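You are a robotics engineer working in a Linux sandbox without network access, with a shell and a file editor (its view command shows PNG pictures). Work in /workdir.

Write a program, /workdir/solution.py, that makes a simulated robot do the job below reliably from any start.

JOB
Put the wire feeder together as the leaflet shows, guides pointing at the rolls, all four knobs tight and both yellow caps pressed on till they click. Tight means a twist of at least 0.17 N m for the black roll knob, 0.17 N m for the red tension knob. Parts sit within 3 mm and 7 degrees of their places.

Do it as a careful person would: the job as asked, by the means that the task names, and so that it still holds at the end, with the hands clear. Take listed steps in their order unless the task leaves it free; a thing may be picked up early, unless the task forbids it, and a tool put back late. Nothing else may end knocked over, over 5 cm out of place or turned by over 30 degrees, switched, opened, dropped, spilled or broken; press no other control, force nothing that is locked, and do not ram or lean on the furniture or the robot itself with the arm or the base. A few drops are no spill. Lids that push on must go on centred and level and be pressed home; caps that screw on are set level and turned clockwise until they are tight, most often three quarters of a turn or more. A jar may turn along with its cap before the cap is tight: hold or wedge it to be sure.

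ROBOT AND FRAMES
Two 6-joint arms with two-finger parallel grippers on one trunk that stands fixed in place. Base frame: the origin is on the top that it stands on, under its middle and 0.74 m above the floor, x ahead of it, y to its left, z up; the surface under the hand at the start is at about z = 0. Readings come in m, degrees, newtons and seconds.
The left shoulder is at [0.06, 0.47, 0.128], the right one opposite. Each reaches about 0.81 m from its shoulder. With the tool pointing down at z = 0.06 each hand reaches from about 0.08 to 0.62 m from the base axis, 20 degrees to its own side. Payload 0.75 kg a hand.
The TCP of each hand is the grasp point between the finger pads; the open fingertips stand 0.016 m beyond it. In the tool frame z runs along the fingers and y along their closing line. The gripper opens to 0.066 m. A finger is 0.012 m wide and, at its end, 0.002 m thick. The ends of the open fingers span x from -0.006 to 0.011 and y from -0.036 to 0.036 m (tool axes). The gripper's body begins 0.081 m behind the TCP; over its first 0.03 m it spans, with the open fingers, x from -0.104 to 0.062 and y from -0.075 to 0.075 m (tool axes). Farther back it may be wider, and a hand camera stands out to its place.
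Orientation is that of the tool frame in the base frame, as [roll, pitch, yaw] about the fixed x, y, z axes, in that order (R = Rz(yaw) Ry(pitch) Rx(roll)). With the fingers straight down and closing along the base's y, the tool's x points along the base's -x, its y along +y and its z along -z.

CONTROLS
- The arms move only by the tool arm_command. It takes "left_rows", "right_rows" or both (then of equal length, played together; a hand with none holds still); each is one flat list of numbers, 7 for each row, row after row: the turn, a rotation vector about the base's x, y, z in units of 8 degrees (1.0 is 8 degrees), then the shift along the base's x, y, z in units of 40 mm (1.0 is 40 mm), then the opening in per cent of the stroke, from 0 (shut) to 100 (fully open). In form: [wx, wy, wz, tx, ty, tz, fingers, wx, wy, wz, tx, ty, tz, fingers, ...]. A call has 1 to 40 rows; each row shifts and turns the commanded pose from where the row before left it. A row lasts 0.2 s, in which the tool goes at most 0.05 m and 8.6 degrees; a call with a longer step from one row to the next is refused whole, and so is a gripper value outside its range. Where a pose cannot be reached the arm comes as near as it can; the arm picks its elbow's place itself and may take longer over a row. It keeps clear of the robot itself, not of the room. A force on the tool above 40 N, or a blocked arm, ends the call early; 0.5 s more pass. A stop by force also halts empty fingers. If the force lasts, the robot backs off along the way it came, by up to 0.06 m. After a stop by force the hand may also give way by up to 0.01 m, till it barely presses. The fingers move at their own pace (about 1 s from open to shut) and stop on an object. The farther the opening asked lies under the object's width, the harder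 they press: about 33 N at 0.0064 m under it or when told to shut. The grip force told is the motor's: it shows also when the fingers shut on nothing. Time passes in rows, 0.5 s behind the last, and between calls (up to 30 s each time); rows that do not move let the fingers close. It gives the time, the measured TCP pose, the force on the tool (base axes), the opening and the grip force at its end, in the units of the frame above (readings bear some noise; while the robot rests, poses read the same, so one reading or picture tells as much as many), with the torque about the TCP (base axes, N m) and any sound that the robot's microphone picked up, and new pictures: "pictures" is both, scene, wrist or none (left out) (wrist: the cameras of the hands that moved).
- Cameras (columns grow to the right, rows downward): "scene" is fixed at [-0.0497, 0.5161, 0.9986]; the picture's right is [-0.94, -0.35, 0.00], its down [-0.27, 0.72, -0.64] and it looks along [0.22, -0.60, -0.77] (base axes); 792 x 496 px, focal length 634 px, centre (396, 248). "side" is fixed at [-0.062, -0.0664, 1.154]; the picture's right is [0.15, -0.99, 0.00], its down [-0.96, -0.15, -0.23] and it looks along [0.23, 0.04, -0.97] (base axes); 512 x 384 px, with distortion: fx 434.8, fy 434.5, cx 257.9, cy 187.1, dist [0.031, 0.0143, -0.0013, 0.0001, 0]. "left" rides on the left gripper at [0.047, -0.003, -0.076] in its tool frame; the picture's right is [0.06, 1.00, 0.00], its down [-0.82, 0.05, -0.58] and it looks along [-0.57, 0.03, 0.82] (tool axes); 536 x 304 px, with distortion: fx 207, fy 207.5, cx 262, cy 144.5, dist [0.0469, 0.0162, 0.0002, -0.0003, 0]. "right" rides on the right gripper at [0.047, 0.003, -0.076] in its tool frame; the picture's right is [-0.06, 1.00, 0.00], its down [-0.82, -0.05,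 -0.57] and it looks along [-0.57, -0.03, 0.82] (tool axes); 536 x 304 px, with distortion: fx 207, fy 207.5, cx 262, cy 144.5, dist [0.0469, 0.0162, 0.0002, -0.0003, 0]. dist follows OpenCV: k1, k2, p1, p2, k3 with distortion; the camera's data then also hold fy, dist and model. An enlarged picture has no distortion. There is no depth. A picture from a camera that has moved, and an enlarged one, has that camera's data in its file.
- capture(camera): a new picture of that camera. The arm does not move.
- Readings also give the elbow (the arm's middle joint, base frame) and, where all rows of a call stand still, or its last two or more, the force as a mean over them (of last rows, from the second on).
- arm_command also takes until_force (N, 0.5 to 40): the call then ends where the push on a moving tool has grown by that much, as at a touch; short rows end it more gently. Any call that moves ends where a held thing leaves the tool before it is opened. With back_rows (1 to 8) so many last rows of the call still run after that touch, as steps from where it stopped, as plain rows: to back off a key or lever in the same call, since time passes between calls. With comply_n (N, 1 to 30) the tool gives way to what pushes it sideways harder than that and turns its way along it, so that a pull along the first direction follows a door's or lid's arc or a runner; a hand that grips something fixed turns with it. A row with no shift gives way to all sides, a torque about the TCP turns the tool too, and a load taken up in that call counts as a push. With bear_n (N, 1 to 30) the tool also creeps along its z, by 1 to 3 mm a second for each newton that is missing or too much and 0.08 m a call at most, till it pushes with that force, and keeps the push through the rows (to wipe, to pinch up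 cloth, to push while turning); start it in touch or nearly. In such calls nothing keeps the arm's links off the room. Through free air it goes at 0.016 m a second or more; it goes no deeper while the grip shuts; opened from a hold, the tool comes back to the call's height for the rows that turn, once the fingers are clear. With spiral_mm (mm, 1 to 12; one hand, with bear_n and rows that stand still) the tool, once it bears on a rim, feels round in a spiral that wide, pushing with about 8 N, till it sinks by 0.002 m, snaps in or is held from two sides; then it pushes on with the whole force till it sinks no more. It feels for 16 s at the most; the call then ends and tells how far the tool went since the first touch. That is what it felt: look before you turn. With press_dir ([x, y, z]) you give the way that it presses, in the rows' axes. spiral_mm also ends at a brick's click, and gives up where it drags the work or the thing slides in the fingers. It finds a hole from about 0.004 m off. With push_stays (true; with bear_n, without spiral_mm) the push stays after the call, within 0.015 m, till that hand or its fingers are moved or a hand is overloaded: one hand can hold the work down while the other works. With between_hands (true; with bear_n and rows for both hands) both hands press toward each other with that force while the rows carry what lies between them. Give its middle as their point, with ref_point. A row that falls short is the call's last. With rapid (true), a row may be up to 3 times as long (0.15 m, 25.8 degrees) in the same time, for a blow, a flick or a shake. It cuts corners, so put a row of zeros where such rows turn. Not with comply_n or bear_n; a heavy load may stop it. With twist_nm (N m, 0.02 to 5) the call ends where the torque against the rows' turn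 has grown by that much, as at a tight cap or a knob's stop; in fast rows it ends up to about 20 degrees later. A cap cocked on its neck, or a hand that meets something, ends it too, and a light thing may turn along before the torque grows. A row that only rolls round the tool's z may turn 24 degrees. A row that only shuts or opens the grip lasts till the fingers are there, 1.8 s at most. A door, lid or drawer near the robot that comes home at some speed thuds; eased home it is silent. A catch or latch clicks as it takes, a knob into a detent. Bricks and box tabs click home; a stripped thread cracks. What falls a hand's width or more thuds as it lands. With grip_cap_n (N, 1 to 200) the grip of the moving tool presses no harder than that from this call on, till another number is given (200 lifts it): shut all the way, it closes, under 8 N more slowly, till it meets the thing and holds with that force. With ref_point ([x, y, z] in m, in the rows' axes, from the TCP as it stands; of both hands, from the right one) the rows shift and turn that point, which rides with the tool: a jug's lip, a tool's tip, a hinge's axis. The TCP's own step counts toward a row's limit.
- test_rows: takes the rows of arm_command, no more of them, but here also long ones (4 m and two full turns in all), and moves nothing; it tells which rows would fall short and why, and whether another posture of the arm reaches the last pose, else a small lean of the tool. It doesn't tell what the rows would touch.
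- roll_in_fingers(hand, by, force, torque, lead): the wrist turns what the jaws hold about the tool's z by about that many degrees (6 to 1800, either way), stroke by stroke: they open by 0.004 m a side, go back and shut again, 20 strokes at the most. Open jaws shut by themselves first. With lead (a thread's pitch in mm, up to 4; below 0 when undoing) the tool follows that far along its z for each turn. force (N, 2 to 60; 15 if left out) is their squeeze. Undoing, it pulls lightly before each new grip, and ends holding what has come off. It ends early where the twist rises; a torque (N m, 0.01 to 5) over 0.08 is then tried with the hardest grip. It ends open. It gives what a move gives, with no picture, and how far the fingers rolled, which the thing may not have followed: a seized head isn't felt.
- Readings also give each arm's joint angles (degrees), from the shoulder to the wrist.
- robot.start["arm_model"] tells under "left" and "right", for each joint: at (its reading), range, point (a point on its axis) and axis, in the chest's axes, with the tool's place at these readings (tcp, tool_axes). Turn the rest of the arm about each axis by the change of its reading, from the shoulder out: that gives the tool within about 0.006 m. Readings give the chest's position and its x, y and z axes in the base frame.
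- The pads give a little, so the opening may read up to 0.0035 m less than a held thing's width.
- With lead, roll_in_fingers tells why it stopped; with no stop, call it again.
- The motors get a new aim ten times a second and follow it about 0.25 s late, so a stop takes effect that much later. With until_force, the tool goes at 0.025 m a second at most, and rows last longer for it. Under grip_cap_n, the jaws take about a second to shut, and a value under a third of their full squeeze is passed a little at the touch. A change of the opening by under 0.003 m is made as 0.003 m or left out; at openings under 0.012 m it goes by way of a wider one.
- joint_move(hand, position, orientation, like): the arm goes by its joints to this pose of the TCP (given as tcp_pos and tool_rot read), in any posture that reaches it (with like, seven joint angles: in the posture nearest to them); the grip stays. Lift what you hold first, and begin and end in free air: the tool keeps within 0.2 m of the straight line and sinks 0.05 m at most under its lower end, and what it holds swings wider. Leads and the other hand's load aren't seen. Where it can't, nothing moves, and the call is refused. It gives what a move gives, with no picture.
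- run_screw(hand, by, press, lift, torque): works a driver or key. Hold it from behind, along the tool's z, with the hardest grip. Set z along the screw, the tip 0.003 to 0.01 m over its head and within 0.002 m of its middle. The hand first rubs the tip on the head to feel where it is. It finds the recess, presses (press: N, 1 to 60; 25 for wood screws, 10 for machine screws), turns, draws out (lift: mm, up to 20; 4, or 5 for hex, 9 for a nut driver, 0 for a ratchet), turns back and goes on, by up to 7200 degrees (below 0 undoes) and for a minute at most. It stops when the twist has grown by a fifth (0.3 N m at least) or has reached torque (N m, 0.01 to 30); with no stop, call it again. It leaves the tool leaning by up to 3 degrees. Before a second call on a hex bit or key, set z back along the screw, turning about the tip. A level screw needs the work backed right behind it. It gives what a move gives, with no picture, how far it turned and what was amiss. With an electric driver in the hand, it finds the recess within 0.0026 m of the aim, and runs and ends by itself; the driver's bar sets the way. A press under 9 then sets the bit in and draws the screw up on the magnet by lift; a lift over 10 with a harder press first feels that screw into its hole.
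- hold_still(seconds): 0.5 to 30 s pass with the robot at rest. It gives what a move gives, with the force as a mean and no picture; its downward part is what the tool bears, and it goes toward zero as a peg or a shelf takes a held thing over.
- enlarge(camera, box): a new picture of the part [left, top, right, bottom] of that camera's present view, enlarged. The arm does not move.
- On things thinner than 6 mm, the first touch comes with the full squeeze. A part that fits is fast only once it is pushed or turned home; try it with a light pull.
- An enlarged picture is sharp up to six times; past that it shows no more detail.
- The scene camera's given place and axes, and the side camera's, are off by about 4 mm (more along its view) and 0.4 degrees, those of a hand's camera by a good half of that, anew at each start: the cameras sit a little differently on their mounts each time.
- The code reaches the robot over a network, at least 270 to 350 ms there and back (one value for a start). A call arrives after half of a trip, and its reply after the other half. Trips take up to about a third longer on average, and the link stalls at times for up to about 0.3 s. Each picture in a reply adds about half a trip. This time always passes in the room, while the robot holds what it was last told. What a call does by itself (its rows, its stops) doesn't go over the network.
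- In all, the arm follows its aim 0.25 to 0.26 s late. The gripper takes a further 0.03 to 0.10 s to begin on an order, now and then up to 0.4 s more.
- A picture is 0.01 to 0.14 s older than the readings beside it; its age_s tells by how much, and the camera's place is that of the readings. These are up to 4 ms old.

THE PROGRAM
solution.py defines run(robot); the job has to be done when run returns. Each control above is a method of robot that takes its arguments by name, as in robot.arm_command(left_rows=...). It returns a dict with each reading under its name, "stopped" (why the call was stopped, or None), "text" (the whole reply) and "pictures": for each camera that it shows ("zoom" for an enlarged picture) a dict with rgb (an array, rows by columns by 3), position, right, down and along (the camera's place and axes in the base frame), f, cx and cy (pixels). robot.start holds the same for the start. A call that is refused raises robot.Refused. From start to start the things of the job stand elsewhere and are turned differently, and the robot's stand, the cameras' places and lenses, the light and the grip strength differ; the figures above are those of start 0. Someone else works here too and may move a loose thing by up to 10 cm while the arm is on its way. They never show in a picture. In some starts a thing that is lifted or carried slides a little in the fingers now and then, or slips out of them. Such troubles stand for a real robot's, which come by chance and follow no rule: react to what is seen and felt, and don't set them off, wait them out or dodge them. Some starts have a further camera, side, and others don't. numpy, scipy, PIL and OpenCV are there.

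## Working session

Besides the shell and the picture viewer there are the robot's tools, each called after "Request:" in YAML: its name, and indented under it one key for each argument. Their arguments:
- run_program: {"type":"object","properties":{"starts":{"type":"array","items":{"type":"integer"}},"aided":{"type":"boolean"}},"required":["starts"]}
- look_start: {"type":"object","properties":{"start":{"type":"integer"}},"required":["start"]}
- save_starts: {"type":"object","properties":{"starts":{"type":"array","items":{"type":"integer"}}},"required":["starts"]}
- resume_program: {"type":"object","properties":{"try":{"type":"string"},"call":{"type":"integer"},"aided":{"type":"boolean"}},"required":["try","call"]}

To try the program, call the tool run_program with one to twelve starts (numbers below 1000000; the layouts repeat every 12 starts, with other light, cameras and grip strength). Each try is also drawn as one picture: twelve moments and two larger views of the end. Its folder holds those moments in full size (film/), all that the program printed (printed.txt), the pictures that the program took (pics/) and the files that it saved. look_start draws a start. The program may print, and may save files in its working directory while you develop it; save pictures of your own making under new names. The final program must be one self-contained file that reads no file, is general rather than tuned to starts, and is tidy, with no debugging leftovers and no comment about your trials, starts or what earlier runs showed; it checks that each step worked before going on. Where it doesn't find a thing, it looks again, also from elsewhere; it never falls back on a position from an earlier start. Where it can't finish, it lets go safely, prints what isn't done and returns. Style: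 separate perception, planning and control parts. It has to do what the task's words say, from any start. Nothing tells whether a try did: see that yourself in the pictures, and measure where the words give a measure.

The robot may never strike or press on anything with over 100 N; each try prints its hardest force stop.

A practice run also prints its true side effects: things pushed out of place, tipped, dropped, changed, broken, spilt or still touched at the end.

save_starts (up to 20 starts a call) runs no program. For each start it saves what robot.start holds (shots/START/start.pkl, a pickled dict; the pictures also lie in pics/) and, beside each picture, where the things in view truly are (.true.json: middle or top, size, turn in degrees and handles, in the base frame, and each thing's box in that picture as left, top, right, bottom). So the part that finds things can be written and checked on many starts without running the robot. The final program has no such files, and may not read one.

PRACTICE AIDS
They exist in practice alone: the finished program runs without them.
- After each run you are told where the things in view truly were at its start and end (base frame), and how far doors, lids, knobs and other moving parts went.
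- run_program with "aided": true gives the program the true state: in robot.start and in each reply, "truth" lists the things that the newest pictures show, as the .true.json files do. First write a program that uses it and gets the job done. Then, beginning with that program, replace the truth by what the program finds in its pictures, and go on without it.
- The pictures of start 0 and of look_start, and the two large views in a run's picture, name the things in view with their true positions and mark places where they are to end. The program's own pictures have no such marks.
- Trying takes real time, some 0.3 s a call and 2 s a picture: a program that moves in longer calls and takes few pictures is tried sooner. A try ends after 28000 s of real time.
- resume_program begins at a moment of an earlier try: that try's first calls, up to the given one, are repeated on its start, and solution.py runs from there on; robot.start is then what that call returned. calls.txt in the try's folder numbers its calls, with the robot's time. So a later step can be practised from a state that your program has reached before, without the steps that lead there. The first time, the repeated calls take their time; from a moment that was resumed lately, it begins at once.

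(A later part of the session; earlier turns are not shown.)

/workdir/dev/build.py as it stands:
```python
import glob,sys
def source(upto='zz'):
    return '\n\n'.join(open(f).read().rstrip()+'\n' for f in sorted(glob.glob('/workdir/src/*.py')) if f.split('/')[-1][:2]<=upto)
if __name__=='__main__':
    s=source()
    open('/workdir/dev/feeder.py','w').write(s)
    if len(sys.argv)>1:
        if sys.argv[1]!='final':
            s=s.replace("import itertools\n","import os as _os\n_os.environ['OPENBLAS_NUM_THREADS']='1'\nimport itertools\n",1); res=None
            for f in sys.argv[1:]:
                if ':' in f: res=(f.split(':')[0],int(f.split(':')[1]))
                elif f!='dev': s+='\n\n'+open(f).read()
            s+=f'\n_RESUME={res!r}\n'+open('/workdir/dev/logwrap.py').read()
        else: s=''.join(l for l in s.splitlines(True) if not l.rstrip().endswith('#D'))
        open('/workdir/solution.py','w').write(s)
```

Request:
run_program:
  starts: [100,101,102,103,104,105,106,107,108,109,110,111]

```text
start 100: the program ran to its end; ended at 1090 s after 566 calls; force stops 0; side effects: none; picture: runs/020_start100/film.png
truly, at the start (base frame, m): blue wire guide middle [0.092, -0.038, 0.015], turned 65.0 degrees; white wire guide middle [0.396, -0.024, 0.015], turned 110.0 degrees; brass wire guide middle [0.457, -0.005, 0.015], turned -6.0 degrees; drive roll middle [0.105, 0.111, 0.007], turned -126.0 degrees; pressure arm middle [0.179, -0.205, 0.012], turned 72.0 degrees; drive roll middle [0.26, 0.113, 0.007], turned -126.0 degrees; pressure arm middle [0.435, -0.273, 0.012], turned -35.0 degrees; black roll knob middle [0.352, 0.09, 0.009], turned 19.0 degrees; red tension knob middle [0.22, -0.337, 0.016], turned -89.0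 degrees; yellow pivot cap middle [0.242, -0.438, 0.008], turned -114.0 degrees; black roll knob middle [0.283, 0.045, 0.009], turned -26.0 degrees; red tension knob middle [0.381, -0.455, 0.016], turned 71.0 degrees; yellow pivot cap middle [0.29, -0.411, 0.008], turned 81.0 degrees; brass retaining cap middle [0.31, 0.49, 0.016], turned -90.0 degrees; leaflet middle [0.559, 0.34, 0.133], turned -90.0 degrees; copper nozzle middle [0.22, 0.49, 0.023], turned -90.0 degrees
truly, at the end (base frame, m): blue wire guide middle [0.27, -0.08, 0.042], turned -90.0 degrees; white wire guide middle [0.27, -0.17, 0.042], turned 90.0 degrees; brass wire guide middle [0.27, -0.262, 0.042], turned 90.0 degrees; drive roll middle [0.25, -0.125, 0.048], turned 178.0 degrees; pressure arm middle [0.3, -0.125, 0.047], turned -90.0 degrees; drive roll middle [0.25, -0.215, 0.048], turned -90.0 degrees; pressure arm middle [0.3, -0.215, 0.047], turned -90.0 degrees; black roll knob middle [0.25, -0.215, 0.064], turned -30.0 degrees; red tension knob middle [0.316, -0.241, 0.069], turned -122.0 degrees; yellow pivot cap middle [0.316, -0.189, 0.061], turned -68.0 degrees; black roll knob middle [0.25, -0.125, 0.064], turned -82.0 degrees; red tension knob middle [0.316, -0.099, 0.069], turned 98.0 degrees; yellow pivot cap middle [0.316, -0.151, 0.061], turned 126.0 degrees; brass retaining cap middle [0.31, 0.49, 0.016], turned -90.0 degrees; copper nozzle middle [0.22, 0.49, 0.023], turned -90.0 degrees; new electrode middle [0.335, 0.25, 0.022], turned -90.0 degrees
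The feeder is assembled.

start 101: the program ran to its end; ended at 1117 s after 574 calls; force stops 0; side effects: none; picture: runs/020_start101/film.png
truly, at the start (base frame, m): blue wire guide middle [0.186, -0.079, 0.015], turned -115.0 degrees; white wire guide middle [0.128, -0.081, 0.015], turned 116.0 degrees; brass wire guide middle [0.389, -0.079, 0.015], turned -95.0 degrees; drive roll middle [0.14, 0.123, 0.007], turned 25.0 degrees; pressure arm middle [0.22, -0.383, 0.012], turned -163.0 degrees; drive roll middle [0.365, 0.003, 0.007], turned -96.0 degrees; pressure arm middle [0.027, -0.278, 0.012], turned -105.0 degrees; black roll knob middle [0.305, 0.014, 0.009], turned -78.0 degrees; red tension knob middle [0.203, -0.483, 0.016], turned 169.0 degrees; yellow pivot cap middle [0.357, -0.34, 0.008], turned -30.0 degrees; black roll knob middle [0.421, 0.102, 0.009], turned 3.0 degrees; red tension knob middle [0.253, -0.479, 0.016], turned 18.0 degrees; yellow pivot cap middle [0.312, -0.335, 0.008], turned -179.0 degrees; brass retaining cap middle [0.31, 0.49, 0.016], turned -90.0 degrees; leaflet middle [0.559, 0.34, 0.133], turned -90.0 degrees; copper nozzle middle [0.22, 0.49, 0.023], turned -90.0 degrees
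truly, at the end (base frame, m): blue wire guide middle [0.27, -0.08, 0.042], turned -90.0 degrees; white wire guide middle [0.27, -0.17, 0.042], turned 90.0 degrees; brass wire guide middle [0.27, -0.261, 0.042], turned 90.0 degrees; drive roll middle [0.25, -0.125, 0.048], turned 0.0 degrees; pressure arm middle [0.299, -0.215, 0.047], turned -90.0 degrees; drive roll middle [0.25, -0.215, 0.048], turned 180.0 degrees; pressure arm middle [0.3, -0.125, 0.047], turned -90.0 degrees; black roll knob middle [0.25, -0.125, 0.064], turned -93.0 degrees; red tension knob middle [0.316, -0.241, 0.069], turned -158.0 degrees; yellow pivot cap middle [0.316, -0.151, 0.061], turned 17.0 degrees; black roll knob middle [0.25, -0.215, 0.064], turned -38.0 degrees; red tension knob middle [0.316, -0.099, 0.069], turned 52.0 degrees; yellow pivot cap middle [0.316, -0.189, 0.061], turned -178.0 degrees; brass retaining cap middle [0.31, 0.49, 0.016], turned -90.0 degrees; copper nozzle middle [0.22, 0.49, 0.023], turned -90.0 degrees; new electrode middle [0.335, 0.25, 0.022], turned -90.0 degrees
The feeder is assembled.

start 102: the program ran to its end; ended at 1320 s after 660 calls; force stops 0; side effects: none; picture: runs/020_start102/film.png
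truly, at the start (base frame, m): blue wire guide middle [0.097, 0.046, 0.015], turned -63.0 degrees; white wire guide middle [0.302, -0.039, 0.015], turned -152.0 degrees; brass wire guide middle [0.403, -0.025, 0.015], turned -63.0 degrees; drive roll middle [0.216, 0.126, 0.007], turned -82.0 degrees; pressure arm middle [0.125, -0.235, 0.012], turned 173.0 degrees; drive roll middle [0.281, 0.125, 0.007], turned -60.0 degrees; pressure arm middle [0.023, -0.323, 0.012], turned -37.0 degrees; black roll knob middle [0.326, 0.022, 0.009], turned -124.0 degrees; red tension knob middle [0.369, -0.368, 0.016], turned -34.0 degrees; yellow pivot cap middle [0.253, -0.483, 0.008], turned 53.0 degrees; black roll knob middle [0.394, 0.118, 0.009], turned -75.0 degrees; red tension knob middle [0.268, -0.426, 0.016], turned -30.0 degrees; yellow pivot cap middle [0.295, -0.376, 0.008], turned -135.0 degrees; brass retaining cap middle [0.31, 0.49, 0.016], turned -90.0 degrees; leaflet middle [0.559, 0.34, 0.133], turned -90.0 degrees; copper nozzle middle [0.22, 0.49, 0.023], turned -90.0 degrees
truly, at the end (base frame, m): blue wire guide middle [0.27, -0.08, 0.042], turned -89.0 degrees; white wire guide middle [0.27, -0.17, 0.042], turned -90.0 degrees; brass wire guide middle [0.27, -0.261, 0.042], turned 90.0 degrees; drive roll middle [0.25, -0.125, 0.048], turned -1.0 degrees; pressure arm middle [0.299, -0.126, 0.047], turned -90.0 degrees; drive roll middle [0.25, -0.215, 0.048], turned -91.0 degrees; pressure arm middle [0.299, -0.216, 0.047], turned -90.0 degrees; black roll knob middle [0.25, -0.125, 0.064], turned -115.0 degrees; red tension knob middle [0.316, -0.099, 0.069], turned -63.0 degrees; yellow pivot cap middle [0.316, -0.151, 0.061], turned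 112.0 degrees; black roll knob middle [0.25, -0.215, 0.064], turned 151.0 degrees; red tension knob middle [0.316, -0.241, 0.069], turned -70.0 degrees; yellow pivot cap middle [0.316, -0.189, 0.061], turned -90.0 degrees; brass retaining cap middle [0.31, 0.49, 0.016], turned -90.0 degrees; copper nozzle middle [0.22, 0.49, 0.023], turned -90.0 degrees; new electrode middle [0.335, 0.25, 0.022], turned -90.0 degrees
The feeder is assembled.

start 103: the program ran to its end; ended at 1196 s after 613 calls; force stops 0; side effects: none; picture: runs/020_start103/film.png
truly, at the start (base frame, m): blue wire guide middle [0.11, -0.17, 0.015], turned -16.0 degrees; white wire guide middle [0.206, -0.093, 0.015], turned 85.0 degrees; brass wire guide middle [0.281, -0.048, 0.015], turned -14.0 degrees; drive roll middle [0.115, 0.083, 0.007], turned -19.0 degrees; pressure arm middle [0.253, -0.394, 0.012], turned -172.0 degrees; drive roll middle [0.273, 0.008, 0.007], turned 59.0 degrees; pressure arm middle [0.137, -0.251, 0.012], turned -27.0 degrees; black roll knob middle [0.368, -0.037, 0.009], turned -77.0 degrees; red tension knob middle [-0.002, -0.324, 0.016], turned 28.0 degrees; yellow pivot cap middle [0.266, -0.523, 0.008], turned -109.0 degrees; black roll knob middle [0.387, 0.076, 0.009], turned 20.0 degrees; red tension knob middle [0.368, -0.529, 0.016], turned 37.0 degrees; yellow pivot cap middle [0.379, -0.38, 0.008], turned 164.0 degrees; brass retaining cap middle [0.31, 0.44, 0.016], turned -90.0 degrees; leaflet middle [0.559, 0.29, 0.133], turned -90.0 degrees; copper nozzle middle [0.22, 0.44, 0.023], turned -90.0 degrees
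truly, at the end (base frame, m): blue wire guide middle [0.27, -0.13, 0.042], turned -90.0 degrees; white wire guide middle [0.27, -0.22, 0.042], turned -90.0 degrees; brass wire guide middle [0.27, -0.311, 0.042], turned 90.0 degrees; drive roll middle [0.25, -0.265, 0.048], turned 0.0 degrees; pressure arm middle [0.3, -0.266, 0.047], turned -90.0 degrees; drive roll middle [0.25, -0.175, 0.048], turned -3.0 degrees; pressure arm middle [0.299, -0.175, 0.047], turned -90.0 degrees; black roll knob middle [0.25, -0.175, 0.064], turned -89.0 degrees; red tension knob middle [0.316, -0.291, 0.069], turned -95.0 degrees; yellow pivot cap middle [0.316, -0.201, 0.061], turned -48.0 degrees; black roll knob middle [0.25, -0.265, 0.064], turned 121.0 degrees; red tension knob middle [0.316, -0.149, 0.069], turned 67.0 degrees; yellow pivot cap middle [0.316, -0.239, 0.061], turned -180.0 degrees; brass retaining cap middle [0.31, 0.44, 0.016], turned -90.0 degrees; copper nozzle middle [0.22, 0.44, 0.023], turned -90.0 degrees; leaflet middle [0.559, 0.29, 0.133], turned -90.0 degrees
white guide (middle): the part has slipped out of the fingers
pressure arm (outlet side): the part has slipped out of the fingers
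The feeder is assembled.

start 104: the program ran to its end; ended at 1267 s after 624 calls; force stops 0; side effects: none; picture: runs/020_start104/film.png
truly, at the start (base frame, m): blue wire guide middle [0.191, -0.056, 0.015], turned 88.0 degrees; white wire guide middle [0.252, -0.014, 0.015], turned 139.0 degrees; brass wire guide middle [0.316, 0.071, 0.015], turned 80.0 degrees; drive roll middle [0.204, 0.073, 0.007], turned -92.0 degrees; pressure arm middle [0.171, -0.146, 0.012], turned 77.0 degrees; drive roll middle [0.374, 0.094, 0.007], turned 25.0 degrees; pressure arm middle [0.207, -0.371, 0.012], turned -102.0 degrees; black roll knob middle [0.378, -0.093, 0.009], turned -113.0 degrees; red tension knob middle [0.279, -0.379, 0.016], turned -138.0 degrees; yellow pivot cap middle [0.274, -0.481, 0.008], turned 123.0 degrees; black roll knob middle [0.475, 0.087, 0.009], turned 18.0 degrees; red tension knob middle [0.362, -0.336, 0.016], turned 109.0 degrees; yellow pivot cap middle [0.34, -0.467, 0.008], turned 100.0 degrees; brass retaining cap middle [0.31, 0.49, 0.016], turned -90.0 degrees; leaflet middle [0.559, 0.34, 0.133], turned -90.0 degrees; copper nozzle middle [0.22, 0.49, 0.023], turned -90.0 degrees
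truly, at the end (base frame, m): blue wire guide middle [0.27, -0.08, 0.042], turned -90.0 degrees; white wire guide middle [0.27, -0.17, 0.042], turned 90.0 degrees; brass wire guide middle [0.27, -0.262, 0.042], turned 90.0 degrees; drive roll middle [0.25, -0.125, 0.048], turned -91.0 degrees; pressure arm middle [0.3, -0.125, 0.047], turned -90.0 degrees; drive roll middle [0.25, -0.215, 0.048], turned 0.0 degrees; pressure arm middle [0.3, -0.215, 0.047], turned -90.0 degrees; black roll knob middle [0.25, -0.125, 0.064], turned -97.0 degrees; red tension knob middle [0.316, -0.099, 0.069], turned -124.0 degrees; yellow pivot cap middle [0.316, -0.189, 0.061], turned 168.0 degrees; black roll knob middle [0.25, -0.215, 0.064], turned -32.0 degrees; red tension knob middle [0.316, -0.241, 0.069], turned 67.0 degrees; yellow pivot cap middle [0.316, -0.151, 0.061], turned 148.0 degrees; brass retaining cap middle [0.31, 0.49, 0.016], turned -90.0 degrees; copper nozzle middle [0.22, 0.49, 0.023], turned -90.0 degrees; new electrode middle [0.335, 0.25, 0.022], turned -90.0 degrees
The feeder is assembled.

start 105: the program ran to its end; ended at 1158 s after 590 calls; force stops 0; side effects: none; picture: runs/020_start105/film.png
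truly, at the start (base frame, m): blue wire guide middle [0.249, 0.011, 0.015], turned -110.0 degrees; white wire guide middle [0.293, 0.014, 0.015], turned -101.0 degrees; brass wire guide middle [0.188, -0.064, 0.015], turned -66.0 degrees; drive roll middle [0.19, 0.063, 0.007], turned -82.0 degrees; pressure arm middle [0.428, -0.368, 0.012], turned 90.0 degrees; drive roll middle [0.257, 0.112, 0.007], turned -146.0 degrees; pressure arm middle [0.257, -0.381, 0.012], turned -144.0 degrees; black roll knob middle [0.386, 0.152, 0.009], turned 177.0 degrees; red tension knob middle [0.161, -0.364, 0.016], turned -155.0 degrees; yellow pivot cap middle [0.265, -0.474, 0.008], turned -111.0 degrees; black roll knob middle [0.374, 0.003, 0.009], turned -109.0 degrees; red tension knob middle [0.354, -0.431, 0.016], turned -121.0 degrees; yellow pivot cap middle [0.429, -0.465, 0.008], turned -143.0 degrees; brass retaining cap middle [0.31, 0.49, 0.016], turned -90.0 degrees; copper nozzle middle [0.22, 0.49, 0.023], turned -90.0 degrees; leaflet middle [0.559, 0.34, 0.133], turned -90.0 degrees
truly, at the end (base frame, m): blue wire guide middle [0.27, -0.08, 0.042], turned -89.0 degrees; white wire guide middle [0.27, -0.17, 0.042], turned -90.0 degrees; brass wire guide middle [0.27, -0.262, 0.042], turned 90.0 degrees; drive roll middle [0.25, -0.125, 0.048], turned -90.0 degrees; pressure arm middle [0.299, -0.125, 0.047], turned -91.0 degrees; drive roll middle [0.25, -0.215, 0.048], turned 90.0 degrees; pressure arm middle [0.299, -0.215, 0.047], turned -90.0 degrees; black roll knob middle [0.25, -0.215, 0.064], turned 31.0 degrees; red tension knob middle [0.316, -0.241, 0.069], turned -169.0 degrees; yellow pivot cap middle [0.316, -0.151, 0.061], turned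 -65.0 degrees; black roll knob middle [0.25, -0.125, 0.064], turned -127.0 degrees; red tension knob middle [0.316, -0.099, 0.069], turned -126.0 degrees; yellow pivot cap middle [0.316, -0.189, 0.061], turned -81.0 degrees; brass retaining cap middle [0.31, 0.49, 0.016], turned -90.0 degrees; copper nozzle middle [0.22, 0.49, 0.023], turned -90.0 degrees; new electrode middle [0.335, 0.25, 0.022], turned -90.0 degrees
The feeder is assembled.

start 106: the program ran to its end; ended at 1087 s after 542 calls; force stops 0; side effects: none; picture: runs/020_start106/film.png
truly, at the start (base frame, m): blue wire guide middle [0.306, 0.015, 0.015], turned -107.0 degrees; white wire guide middle [0.241, 0.036, 0.015], turned -85.0 degrees; brass wire guide middle [0.444, -0.04, 0.015], turned -50.0 degrees; drive roll middle [0.1, -0.017, 0.007], turned 23.0 degrees; pressure arm middle [0.178, -0.267, 0.012], turned 94.0 degrees; drive roll middle [0.11, 0.055, 0.007], turned 72.0 degrees; pressure arm middle [0.535, -0.404, 0.012], turned 133.0 degrees; black roll knob middle [0.386, -0.042, 0.009], turned -148.0 degrees; red tension knob middle [0.199, -0.427, 0.016], turned -81.0 degrees; yellow pivot cap middle [0.359, -0.35, 0.008], turned -85.0 degrees; black roll knob middle [0.473, 0.028, 0.009], turned -63.0 degrees; red tension knob middle [0.35, -0.418, 0.016], turned 137.0 degrees; yellow pivot cap middle [0.421, -0.391, 0.008], turned 19.0 degrees; brass retaining cap middle [0.31, 0.49, 0.016], turned -90.0 degrees; leaflet middle [0.559, 0.34, 0.133], turned -90.0 degrees; copper nozzle middle [0.22, 0.49, 0.023], turned -90.0 degrees
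truly, at the end (base frame, m): blue wire guide middle [0.27, -0.08, 0.042], turned -91.0 degrees; white wire guide middle [0.27, -0.17, 0.042], turned -90.0 degrees; brass wire guide middle [0.27, -0.261, 0.042], turned 90.0 degrees; drive roll middle [0.25, -0.215, 0.048], turned 90.0 degrees; pressure arm middle [0.3, -0.124, 0.047], turned -90.0 degrees; drive roll middle [0.25, -0.125, 0.048], turned 90.0 degrees; pressure arm middle [0.299, -0.215, 0.047], turned -90.0 degrees; black roll knob middle [0.25, -0.125, 0.064], turned -168.0 degrees; red tension knob middle [0.316, -0.241, 0.069], turned -80.0 degrees; yellow pivot cap middle [0.316, -0.189, 0.061], turned -69.0 degrees; black roll knob middle [0.25, -0.215, 0.064], turned -82.0 degrees; red tension knob middle [0.316, -0.099, 0.069], turned 167.0 degrees; yellow pivot cap middle [0.316, -0.151, 0.061], turned 49.0 degrees; brass retaining cap middle [0.31, 0.49, 0.016], turned -90.0 degrees; copper nozzle middle [0.22, 0.49, 0.023], turned -90.0 degrees; new electrode middle [0.335, 0.25, 0.022], turned -90.0 degrees
The feeder is assembled.

start 107: the program ran to its end; ended at 1176 s after 596 calls; force stops 0; side effects: none; picture: runs/020_start107/film.png
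truly, at the start (base frame, m): blue wire guide middle [0.127, 0.114, 0.015], turned 32.0 degrees; white wire guide middle [0.324, -0.017, 0.015], turned -129.0 degrees; brass wire guide middle [0.291, 0.051, 0.015], turned -115.0 degrees; drive roll middle [0.135, -0.014, 0.007], turned -123.0 degrees; pressure arm middle [0.159, -0.126, 0.012], turned -163.0 degrees; drive roll middle [0.24, 0.123, 0.007], turned -112.0 degrees; pressure arm middle [0.11, -0.345, 0.012], turned -71.0 degrees; black roll knob middle [0.424, -0.144, 0.009], turned 161.0 degrees; red tension knob middle [0.15, -0.237, 0.016], turned -164.0 degrees; yellow pivot cap middle [0.381, -0.339, 0.008], turned 122.0 degrees; black roll knob middle [0.311, 0.112, 0.009], turned -95.0 degrees; red tension knob middle [0.214, -0.42, 0.016], turned 122.0 degrees; yellow pivot cap middle [0.301, -0.439, 0.008], turned -50.0 degrees; brass retaining cap middle [0.31, 0.49, 0.016], turned -90.0 degrees; leaflet middle [0.559, 0.34, 0.133], turned -90.0 degrees; copper nozzle middle [0.22, 0.49, 0.023], turned -90.0 degrees
truly, at the end (base frame, m): blue wire guide middle [0.27, -0.08, 0.042], turned -90.0 degrees; white wire guide middle [0.27, -0.17, 0.042], turned -90.0 degrees; brass wire guide middle [0.27, -0.262, 0.042], turned 90.0 degrees; drive roll middle [0.25, -0.125, 0.048], turned 177.0 degrees; pressure arm middle [0.299, -0.216, 0.047], turned -89.0 degrees; drive roll middle [0.25, -0.215, 0.048], turned -89.0 degrees; pressure arm middle [0.3, -0.124, 0.047], turned -90.0 degrees; black roll knob middle [0.25, -0.125, 0.064], turned 177.0 degrees; red tension knob middle [0.316, -0.099, 0.069], turned 125.0 degrees; yellow pivot cap middle [0.316, -0.189, 0.061], turned 166.0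 degrees; black roll knob middle [0.25, -0.215, 0.064], turned -157.0 degrees; red tension knob middle [0.316, -0.241, 0.069], turned 122.0 degrees; yellow pivot cap middle [0.316, -0.151, 0.061], turned -8.0 degrees; brass retaining cap middle [0.31, 0.49, 0.016], turned -90.0 degrees; copper nozzle middle [0.22, 0.49, 0.023], turned -90.0 degrees; new electrode middle [0.335, 0.25, 0.022], turned -90.0 degrees
drive roll (inlet side): the part has slipped out of the fingers
The feeder is assembled.

start 108: the program ran to its end; ended at 1515 s after 851 calls; force stops 0; side effects: none; picture: runs/020_start108/film.png
truly, at the start (base frame, m): blue wire guide middle [0.105, -0.026, 0.015], turned 4.0 degrees; white wire guide middle [0.278, -0.018, 0.015], turned -138.0 degrees; brass wire guide middle [0.373, -0.097, 0.015], turned -128.0 degrees; drive roll middle [0.108, 0.111, 0.007], turned -129.0 degrees; pressure arm middle [0.25, -0.394, 0.012], turned -123.0 degrees; drive roll middle [0.276, 0.113, 0.007], turned 174.0 degrees; pressure arm middle [0.111, -0.181, 0.012], turned -45.0 degrees; black roll knob middle [0.4, -0.007, 0.009], turned -164.0 degrees; red tension knob middle [0.169, -0.375, 0.016], turned -176.0 degrees; yellow pivot cap middle [0.257, -0.491, 0.008], turned -100.0 degrees; black roll knob middle [0.296, 0.062, 0.009], turned -92.0 degrees; red tension knob middle [0.34, -0.372, 0.016], turned -142.0 degrees; yellow pivot cap middle [0.396, -0.406, 0.008], turned -100.0 degrees; leaflet middle [0.559, 0.34, 0.133], turned -90.0 degrees; brass retaining cap middle [0.31, 0.49, 0.016], turned -90.0 degrees; copper nozzle middle [0.22, 0.49, 0.023], turned -90.0 degrees
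truly, at the end (base frame, m): blue wire guide middle [0.27, -0.08, 0.042], turned -90.0 degrees; white wire guide middle [0.27, -0.17, 0.042], turned -90.0 degrees; brass wire guide middle [0.27, -0.261, 0.042], turned 91.0 degrees; drive roll middle [0.25, -0.125, 0.048], turned 180.0 degrees; pressure arm middle [0.299, -0.215, 0.047], turned -90.0 degrees; drive roll middle [0.25, -0.215, 0.048], turned 180.0 degrees; pressure arm middle [0.299, -0.126, 0.047], turned -90.0 degrees; black roll knob middle [0.25, -0.215, 0.064], turned 148.0 degrees; red tension knob middle [0.316, -0.241, 0.069], turned 171.0 degrees; yellow pivot cap middle [0.316, -0.151, 0.061], turned -39.0 degrees; black roll knob middle [0.25, -0.125, 0.064], turned -166.0 degrees; red tension knob middle [0.316, -0.099, 0.069], turned -112.0 degrees; yellow pivot cap middle [0.316, -0.189, 0.061], turned -55.0 degrees; brass retaining cap middle [0.31, 0.49, 0.016], turned -90.0 degrees; copper nozzle middle [0.22, 0.49, 0.023], turned -90.0 degrees; new electrode middle [0.335, 0.25, 0.022], turned -90.0 degrees
brass guide (outlet side): the part has slipped out of the fingers
black roll knob (outlet side): the knob does not get tight
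The feeder is assembled.

start 109: the program ran to its end; ended at 1133 s after 569 calls; force stops 0; side effects: none; picture: runs/020_start109/film.png
truly, at the start (base frame, m): blue wire guide middle [0.08, -0.061, 0.015], turned 1.0 degrees; white wire guide middle [0.309, 0.022, 0.015], turned -101.0 degrees; brass wire guide middle [0.347, 0.017, 0.015], turned -88.0 degrees; drive roll middle [0.157, -0.014, 0.007], turned -99.0 degrees; pressure arm middle [0.132, -0.308, 0.012], turned -6.0 degrees; drive roll middle [0.239, 0.11, 0.007], turned 79.0 degrees; pressure arm middle [0.438, -0.312, 0.012], turned 144.0 degrees; black roll knob middle [0.388, -0.065, 0.009], turned 113.0 degrees; red tension knob middle [0.034, -0.335, 0.016], turned -101.0 degrees; yellow pivot cap middle [0.323, -0.344, 0.008], turned 55.0 degrees; black roll knob middle [0.461, -0.014, 0.009], turned 34.0 degrees; red tension knob middle [0.198, -0.469, 0.016], turned -54.0 degrees; yellow pivot cap middle [0.314, -0.46, 0.008], turned 92.0 degrees; brass retaining cap middle [0.31, 0.49, 0.016], turned -90.0 degrees; leaflet middle [0.559, 0.34, 0.133], turned -90.0 degrees; copper nozzle middle [0.22, 0.49, 0.023], turned -90.0 degrees
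truly, at the end (base frame, m): blue wire guide middle [0.27, -0.08, 0.042], turned -90.0 degrees; white wire guide middle [0.27, -0.17, 0.042], turned -90.0 degrees; brass wire guide middle [0.27, -0.261, 0.042], turned 90.0 degrees; drive roll middle [0.25, -0.125, 0.048], turned -180.0 degrees; pressure arm middle [0.299, -0.216, 0.047], turned -89.0 degrees; drive roll middle [0.25, -0.215, 0.048], turned 90.0 degrees; pressure arm middle [0.299, -0.125, 0.047], turned -90.0 degrees; black roll knob middle [0.25, -0.125, 0.064], turned 80.0 degrees; red tension knob middle [0.316, -0.241, 0.069], turned -176.0 degrees; yellow pivot cap middle [0.316, -0.189, 0.061], turned 56.0 degrees; black roll knob middle [0.25, -0.215, 0.064], turned 17.0 degrees; red tension knob middle [0.316, -0.099, 0.069], turned -23.0 degrees; yellow pivot cap middle [0.316, -0.151, 0.061], turned 138.0 degrees; brass retaining cap middle [0.31, 0.49, 0.016], turned -90.0 degrees; copper nozzle middle [0.22, 0.49, 0.023], turned -90.0 degrees; new electrode middle [0.335, 0.25, 0.022], turned -90.0 degrees
The feeder is assembled.

start 110: the program ran to its end; ended at 1179 s after 620 calls; force stops 0; side effects: none; picture: runs/020_start110/film.png
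truly, at the start (base frame, m): blue wire guide middle [0.284, 0.108, 0.015], turned 100.0 degrees; white wire guide middle [0.202, -0.001, 0.015], turned -63.0 degrees; brass wire guide middle [0.42, -0.095, 0.015], turned 76.0 degrees; drive roll middle [0.202, 0.096, 0.007], turned 178.0 degrees; pressure arm middle [0.135, -0.327, 0.012], turned 43.0 degrees; drive roll middle [0.387, 0.076, 0.007], turned -79.0 degrees; pressure arm middle [0.417, -0.344, 0.012], turned 122.0 degrees; black roll knob middle [0.381, 0.004, 0.009], turned -61.0 degrees; red tension knob middle [0.269, -0.353, 0.016], turned 16.0 degrees; yellow pivot cap middle [0.333, -0.423, 0.008], turned 135.0 degrees; black roll knob middle [0.416, 0.18, 0.009], turned -52.0 degrees; red tension knob middle [0.247, -0.423, 0.016], turned -77.0 degrees; yellow pivot cap middle [0.45, -0.428, 0.008], turned 27.0 degrees; brass retaining cap middle [0.31, 0.49, 0.016], turned -90.0 degrees; leaflet middle [0.559, 0.34, 0.133], turned -90.0 degrees; copper nozzle middle [0.22, 0.49, 0.023], turned -90.0 degrees
truly, at the end (base frame, m): blue wire guide middle [0.27, -0.08, 0.042], turned -90.0 degrees; white wire guide middle [0.27, -0.17, 0.042], turned -90.0 degrees; brass wire guide middle [0.27, -0.262, 0.042], turned 89.0 degrees; drive roll middle [0.25, -0.125, 0.048], turned -180.0 degrees; pressure arm middle [0.299, -0.216, 0.047], turned -90.0 degrees; drive roll middle [0.25, -0.215, 0.048], turned 180.0 degrees; pressure arm middle [0.3, -0.125, 0.047], turned -90.0 degrees; black roll knob middle [0.25, -0.125, 0.064], turned -83.0 degrees; red tension knob middle [0.316, -0.099, 0.069], turned 14.0 degrees; yellow pivot cap middle [0.316, -0.189, 0.061], turned 179.0 degrees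; black roll knob middle [0.25, -0.215, 0.064], turned -178.0 degrees; red tension knob middle [0.316, -0.241, 0.069], turned -45.0 degrees; yellow pivot cap middle [0.316, -0.151, 0.061], turned 71.0 degrees; brass retaining cap middle [0.31, 0.49, 0.016], turned -90.0 degrees; copper nozzle middle [0.22, 0.49, 0.023], turned -90.0 degrees; new electrode middle [0.335, 0.25, 0.022], turned -90.0 degrees
drive roll (outlet side): the part has slipped out of the fingers
drive roll (outlet side): the part has slipped out of the fingers
The feeder is assembled.

start 111: the program ran to its end; ended at 1516 s after 742 calls; force stops 0; side effects: none; picture: runs/020_start111/film.png
truly, at the start (base frame, m): blue wire guide middle [0.15, -0.065, 0.015], turned 15.0 degrees; white wire guide middle [0.251, 0.048, 0.015], turned -100.0 degrees; brass wire guide middle [0.369, 0.003, 0.015], turned -121.0 degrees; drive roll middle [0.102, 0.084, 0.007], turned 4.0 degrees; pressure arm middle [0.245, -0.41, 0.012], turned -176.0 degrees; drive roll middle [0.194, 0.096, 0.007], turned 62.0 degrees; pressure arm middle [0.438, -0.095, 0.012], turned 12.0 degrees; black roll knob middle [0.329, 0.067, 0.009], turned -37.0 degrees; red tension knob middle [0.089, -0.243, 0.016], turned 154.0 degrees; yellow pivot cap middle [0.483, -0.301, 0.008], turned -74.0 degrees; black roll knob middle [0.447, 0.082, 0.009], turned 11.0 degrees; red tension knob middle [0.432, -0.286, 0.016], turned 38.0 degrees; yellow pivot cap middle [0.34, -0.334, 0.008], turned 131.0 degrees; brass retaining cap middle [0.31, 0.49, 0.016], turned -90.0 degrees; copper nozzle middle [0.22, 0.49, 0.023], turned -90.0 degrees; leaflet middle [0.559, 0.34, 0.133], turned -90.0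 degrees
truly, at the end (base frame, m): blue wire guide middle [0.27, -0.08, 0.042], turned -90.0 degrees; white wire guide middle [0.27, -0.17, 0.042], turned -90.0 degrees; brass wire guide middle [0.27, -0.262, 0.042], turned 90.0 degrees; drive roll middle [0.25, -0.215, 0.048], turned 1.0 degrees; pressure arm middle [0.299, -0.125, 0.047], turned -90.0 degrees; drive roll middle [0.25, -0.125, 0.048], turned -1.0 degrees; pressure arm middle [0.299, -0.215, 0.047], turned -90.0 degrees; black roll knob middle [0.25, -0.125, 0.064], turned -33.0 degrees; red tension knob middle [0.316, -0.099, 0.069], turned 93.0 degrees; yellow pivot cap middle [0.316, -0.151, 0.061], turned -63.0 degrees; black roll knob middle [0.25, -0.215, 0.064], turned -109.0 degrees; red tension knob middle [0.316, -0.241, 0.069], turned 38.0 degrees; yellow pivot cap middle [0.316, -0.189, 0.061], turned 147.0 degrees; brass retaining cap middle [0.31, 0.49, 0.016], turned -90.0 degrees; copper nozzle middle [0.22, 0.49, 0.023], turned -90.0 degrees; new electrode middle [0.335, 0.25, 0.022], turned -90.0 degrees
drive roll (outlet side): the part has slipped out of the fingers
drive roll (outlet side): no such part was found where the hand can take it
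The feeder is assembled.
```

```bash
cd /workdir && cp solution.py tmp/solution_020.py && cp -r src tmp/src_020 && ls runs/020_start108 && ls runs/020_start108/pics | wc -l && cat runs/020_start108/printed.txt && head -5 runs/020_start108/calls.txt | cut -c1-300 && sed -n 230,260p runs/020_start108/calls.txt | cut -c1-260
```

```text
calls.txt
film
film.png
pics
printed.txt
solution.py
176
brass guide (outlet side): the part has slipped out of the fingers
black roll knob (outlet side): the knob does not get tight
The feeder is assembled.
1 1.8 s arm_command
2 5.0 s arm_command
3 5.4 s capture
4 8.8 s arm_command
5 9.2 s capture
230 456.5 s arm_command
231 457.6 s arm_command
232 458.7 s arm_command
233 459.9 s arm_command
234 460.9 s arm_command
235 462.0 s arm_command
236 463.1 s arm_command
237 464.4 s arm_command
238 465.6 s arm_command
239 467.6 s arm_command
240 469.1 s arm_command
241 469.4 s capture
242 473.3 s arm_command
243 473.7 s capture
244 475.7 s arm_command
245 477.8 s arm_command
246 479.5 s arm_command
247 481.4 s arm_command
248 481.7 s capture
249 485.5 s arm_command
250 485.9 s capture
251 488.2 s arm_command
252 490.1 s arm_command
253 492.3 s arm_command
254 492.8 s capture
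255 494.5 s arm_command
256 496.4 s arm_command
257 497.9 s arm_command
258 499.4 s arm_command
259 501.5 s arm_command
260 503.2 s arm_command
```

View /workdir/runs/020_start108/film.png

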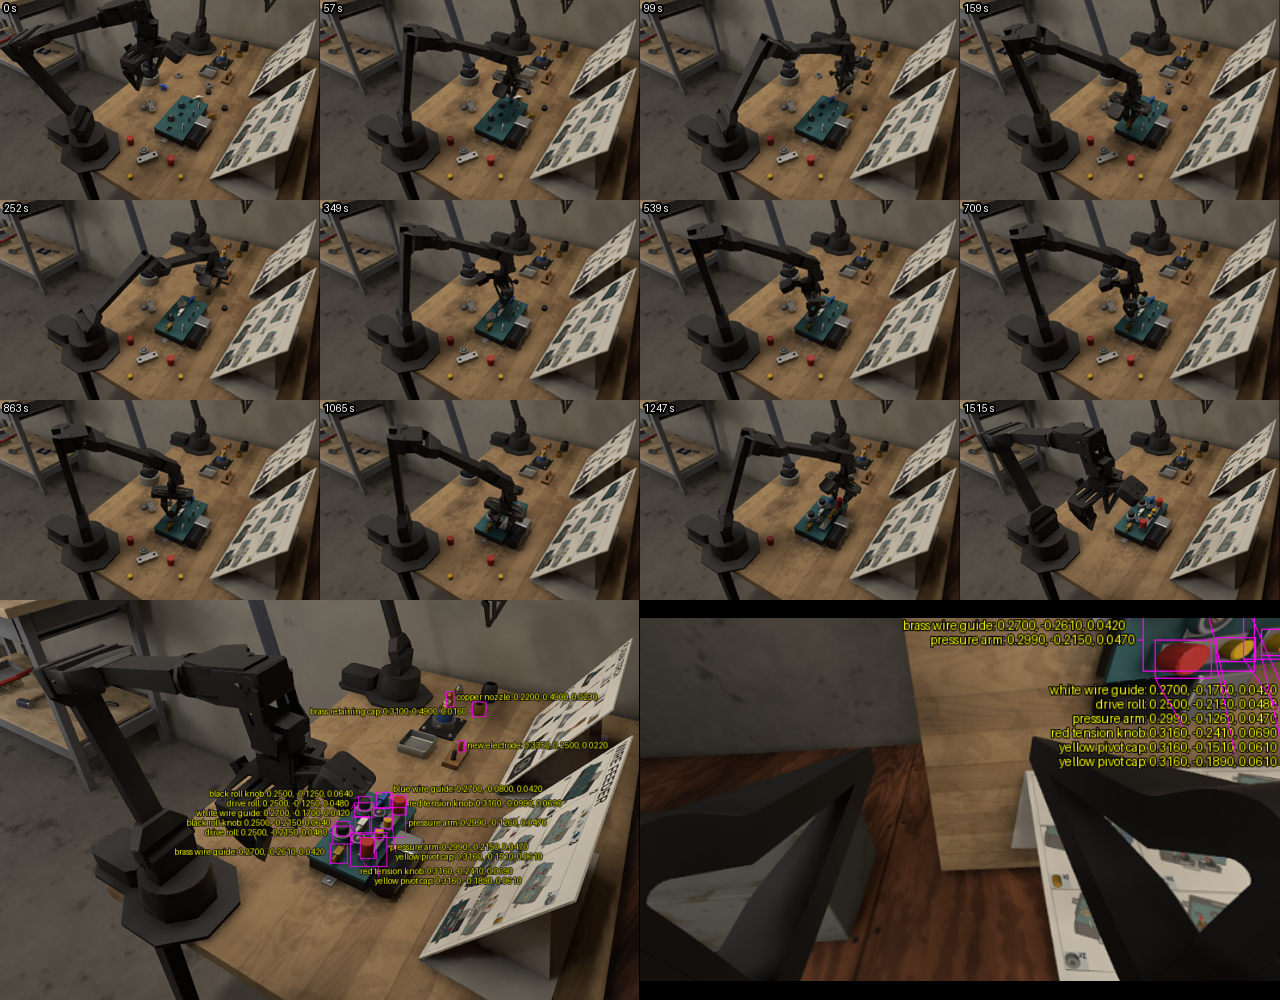

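```bash
cd /workdir && python3 dev/build.py dev && tail -3 solution.py
```

```text
        _sys.stdout.close(); _sys.stdout=_so
        print('real time',round(_tm.time()-t0),'cpu',round(_tm.process_time()),'calls',len(L.log))
        _pk.dump(L.log,open('log.pkl','wb')); _pk.dump(_VIEWS,open('views.pkl','wb'))
```

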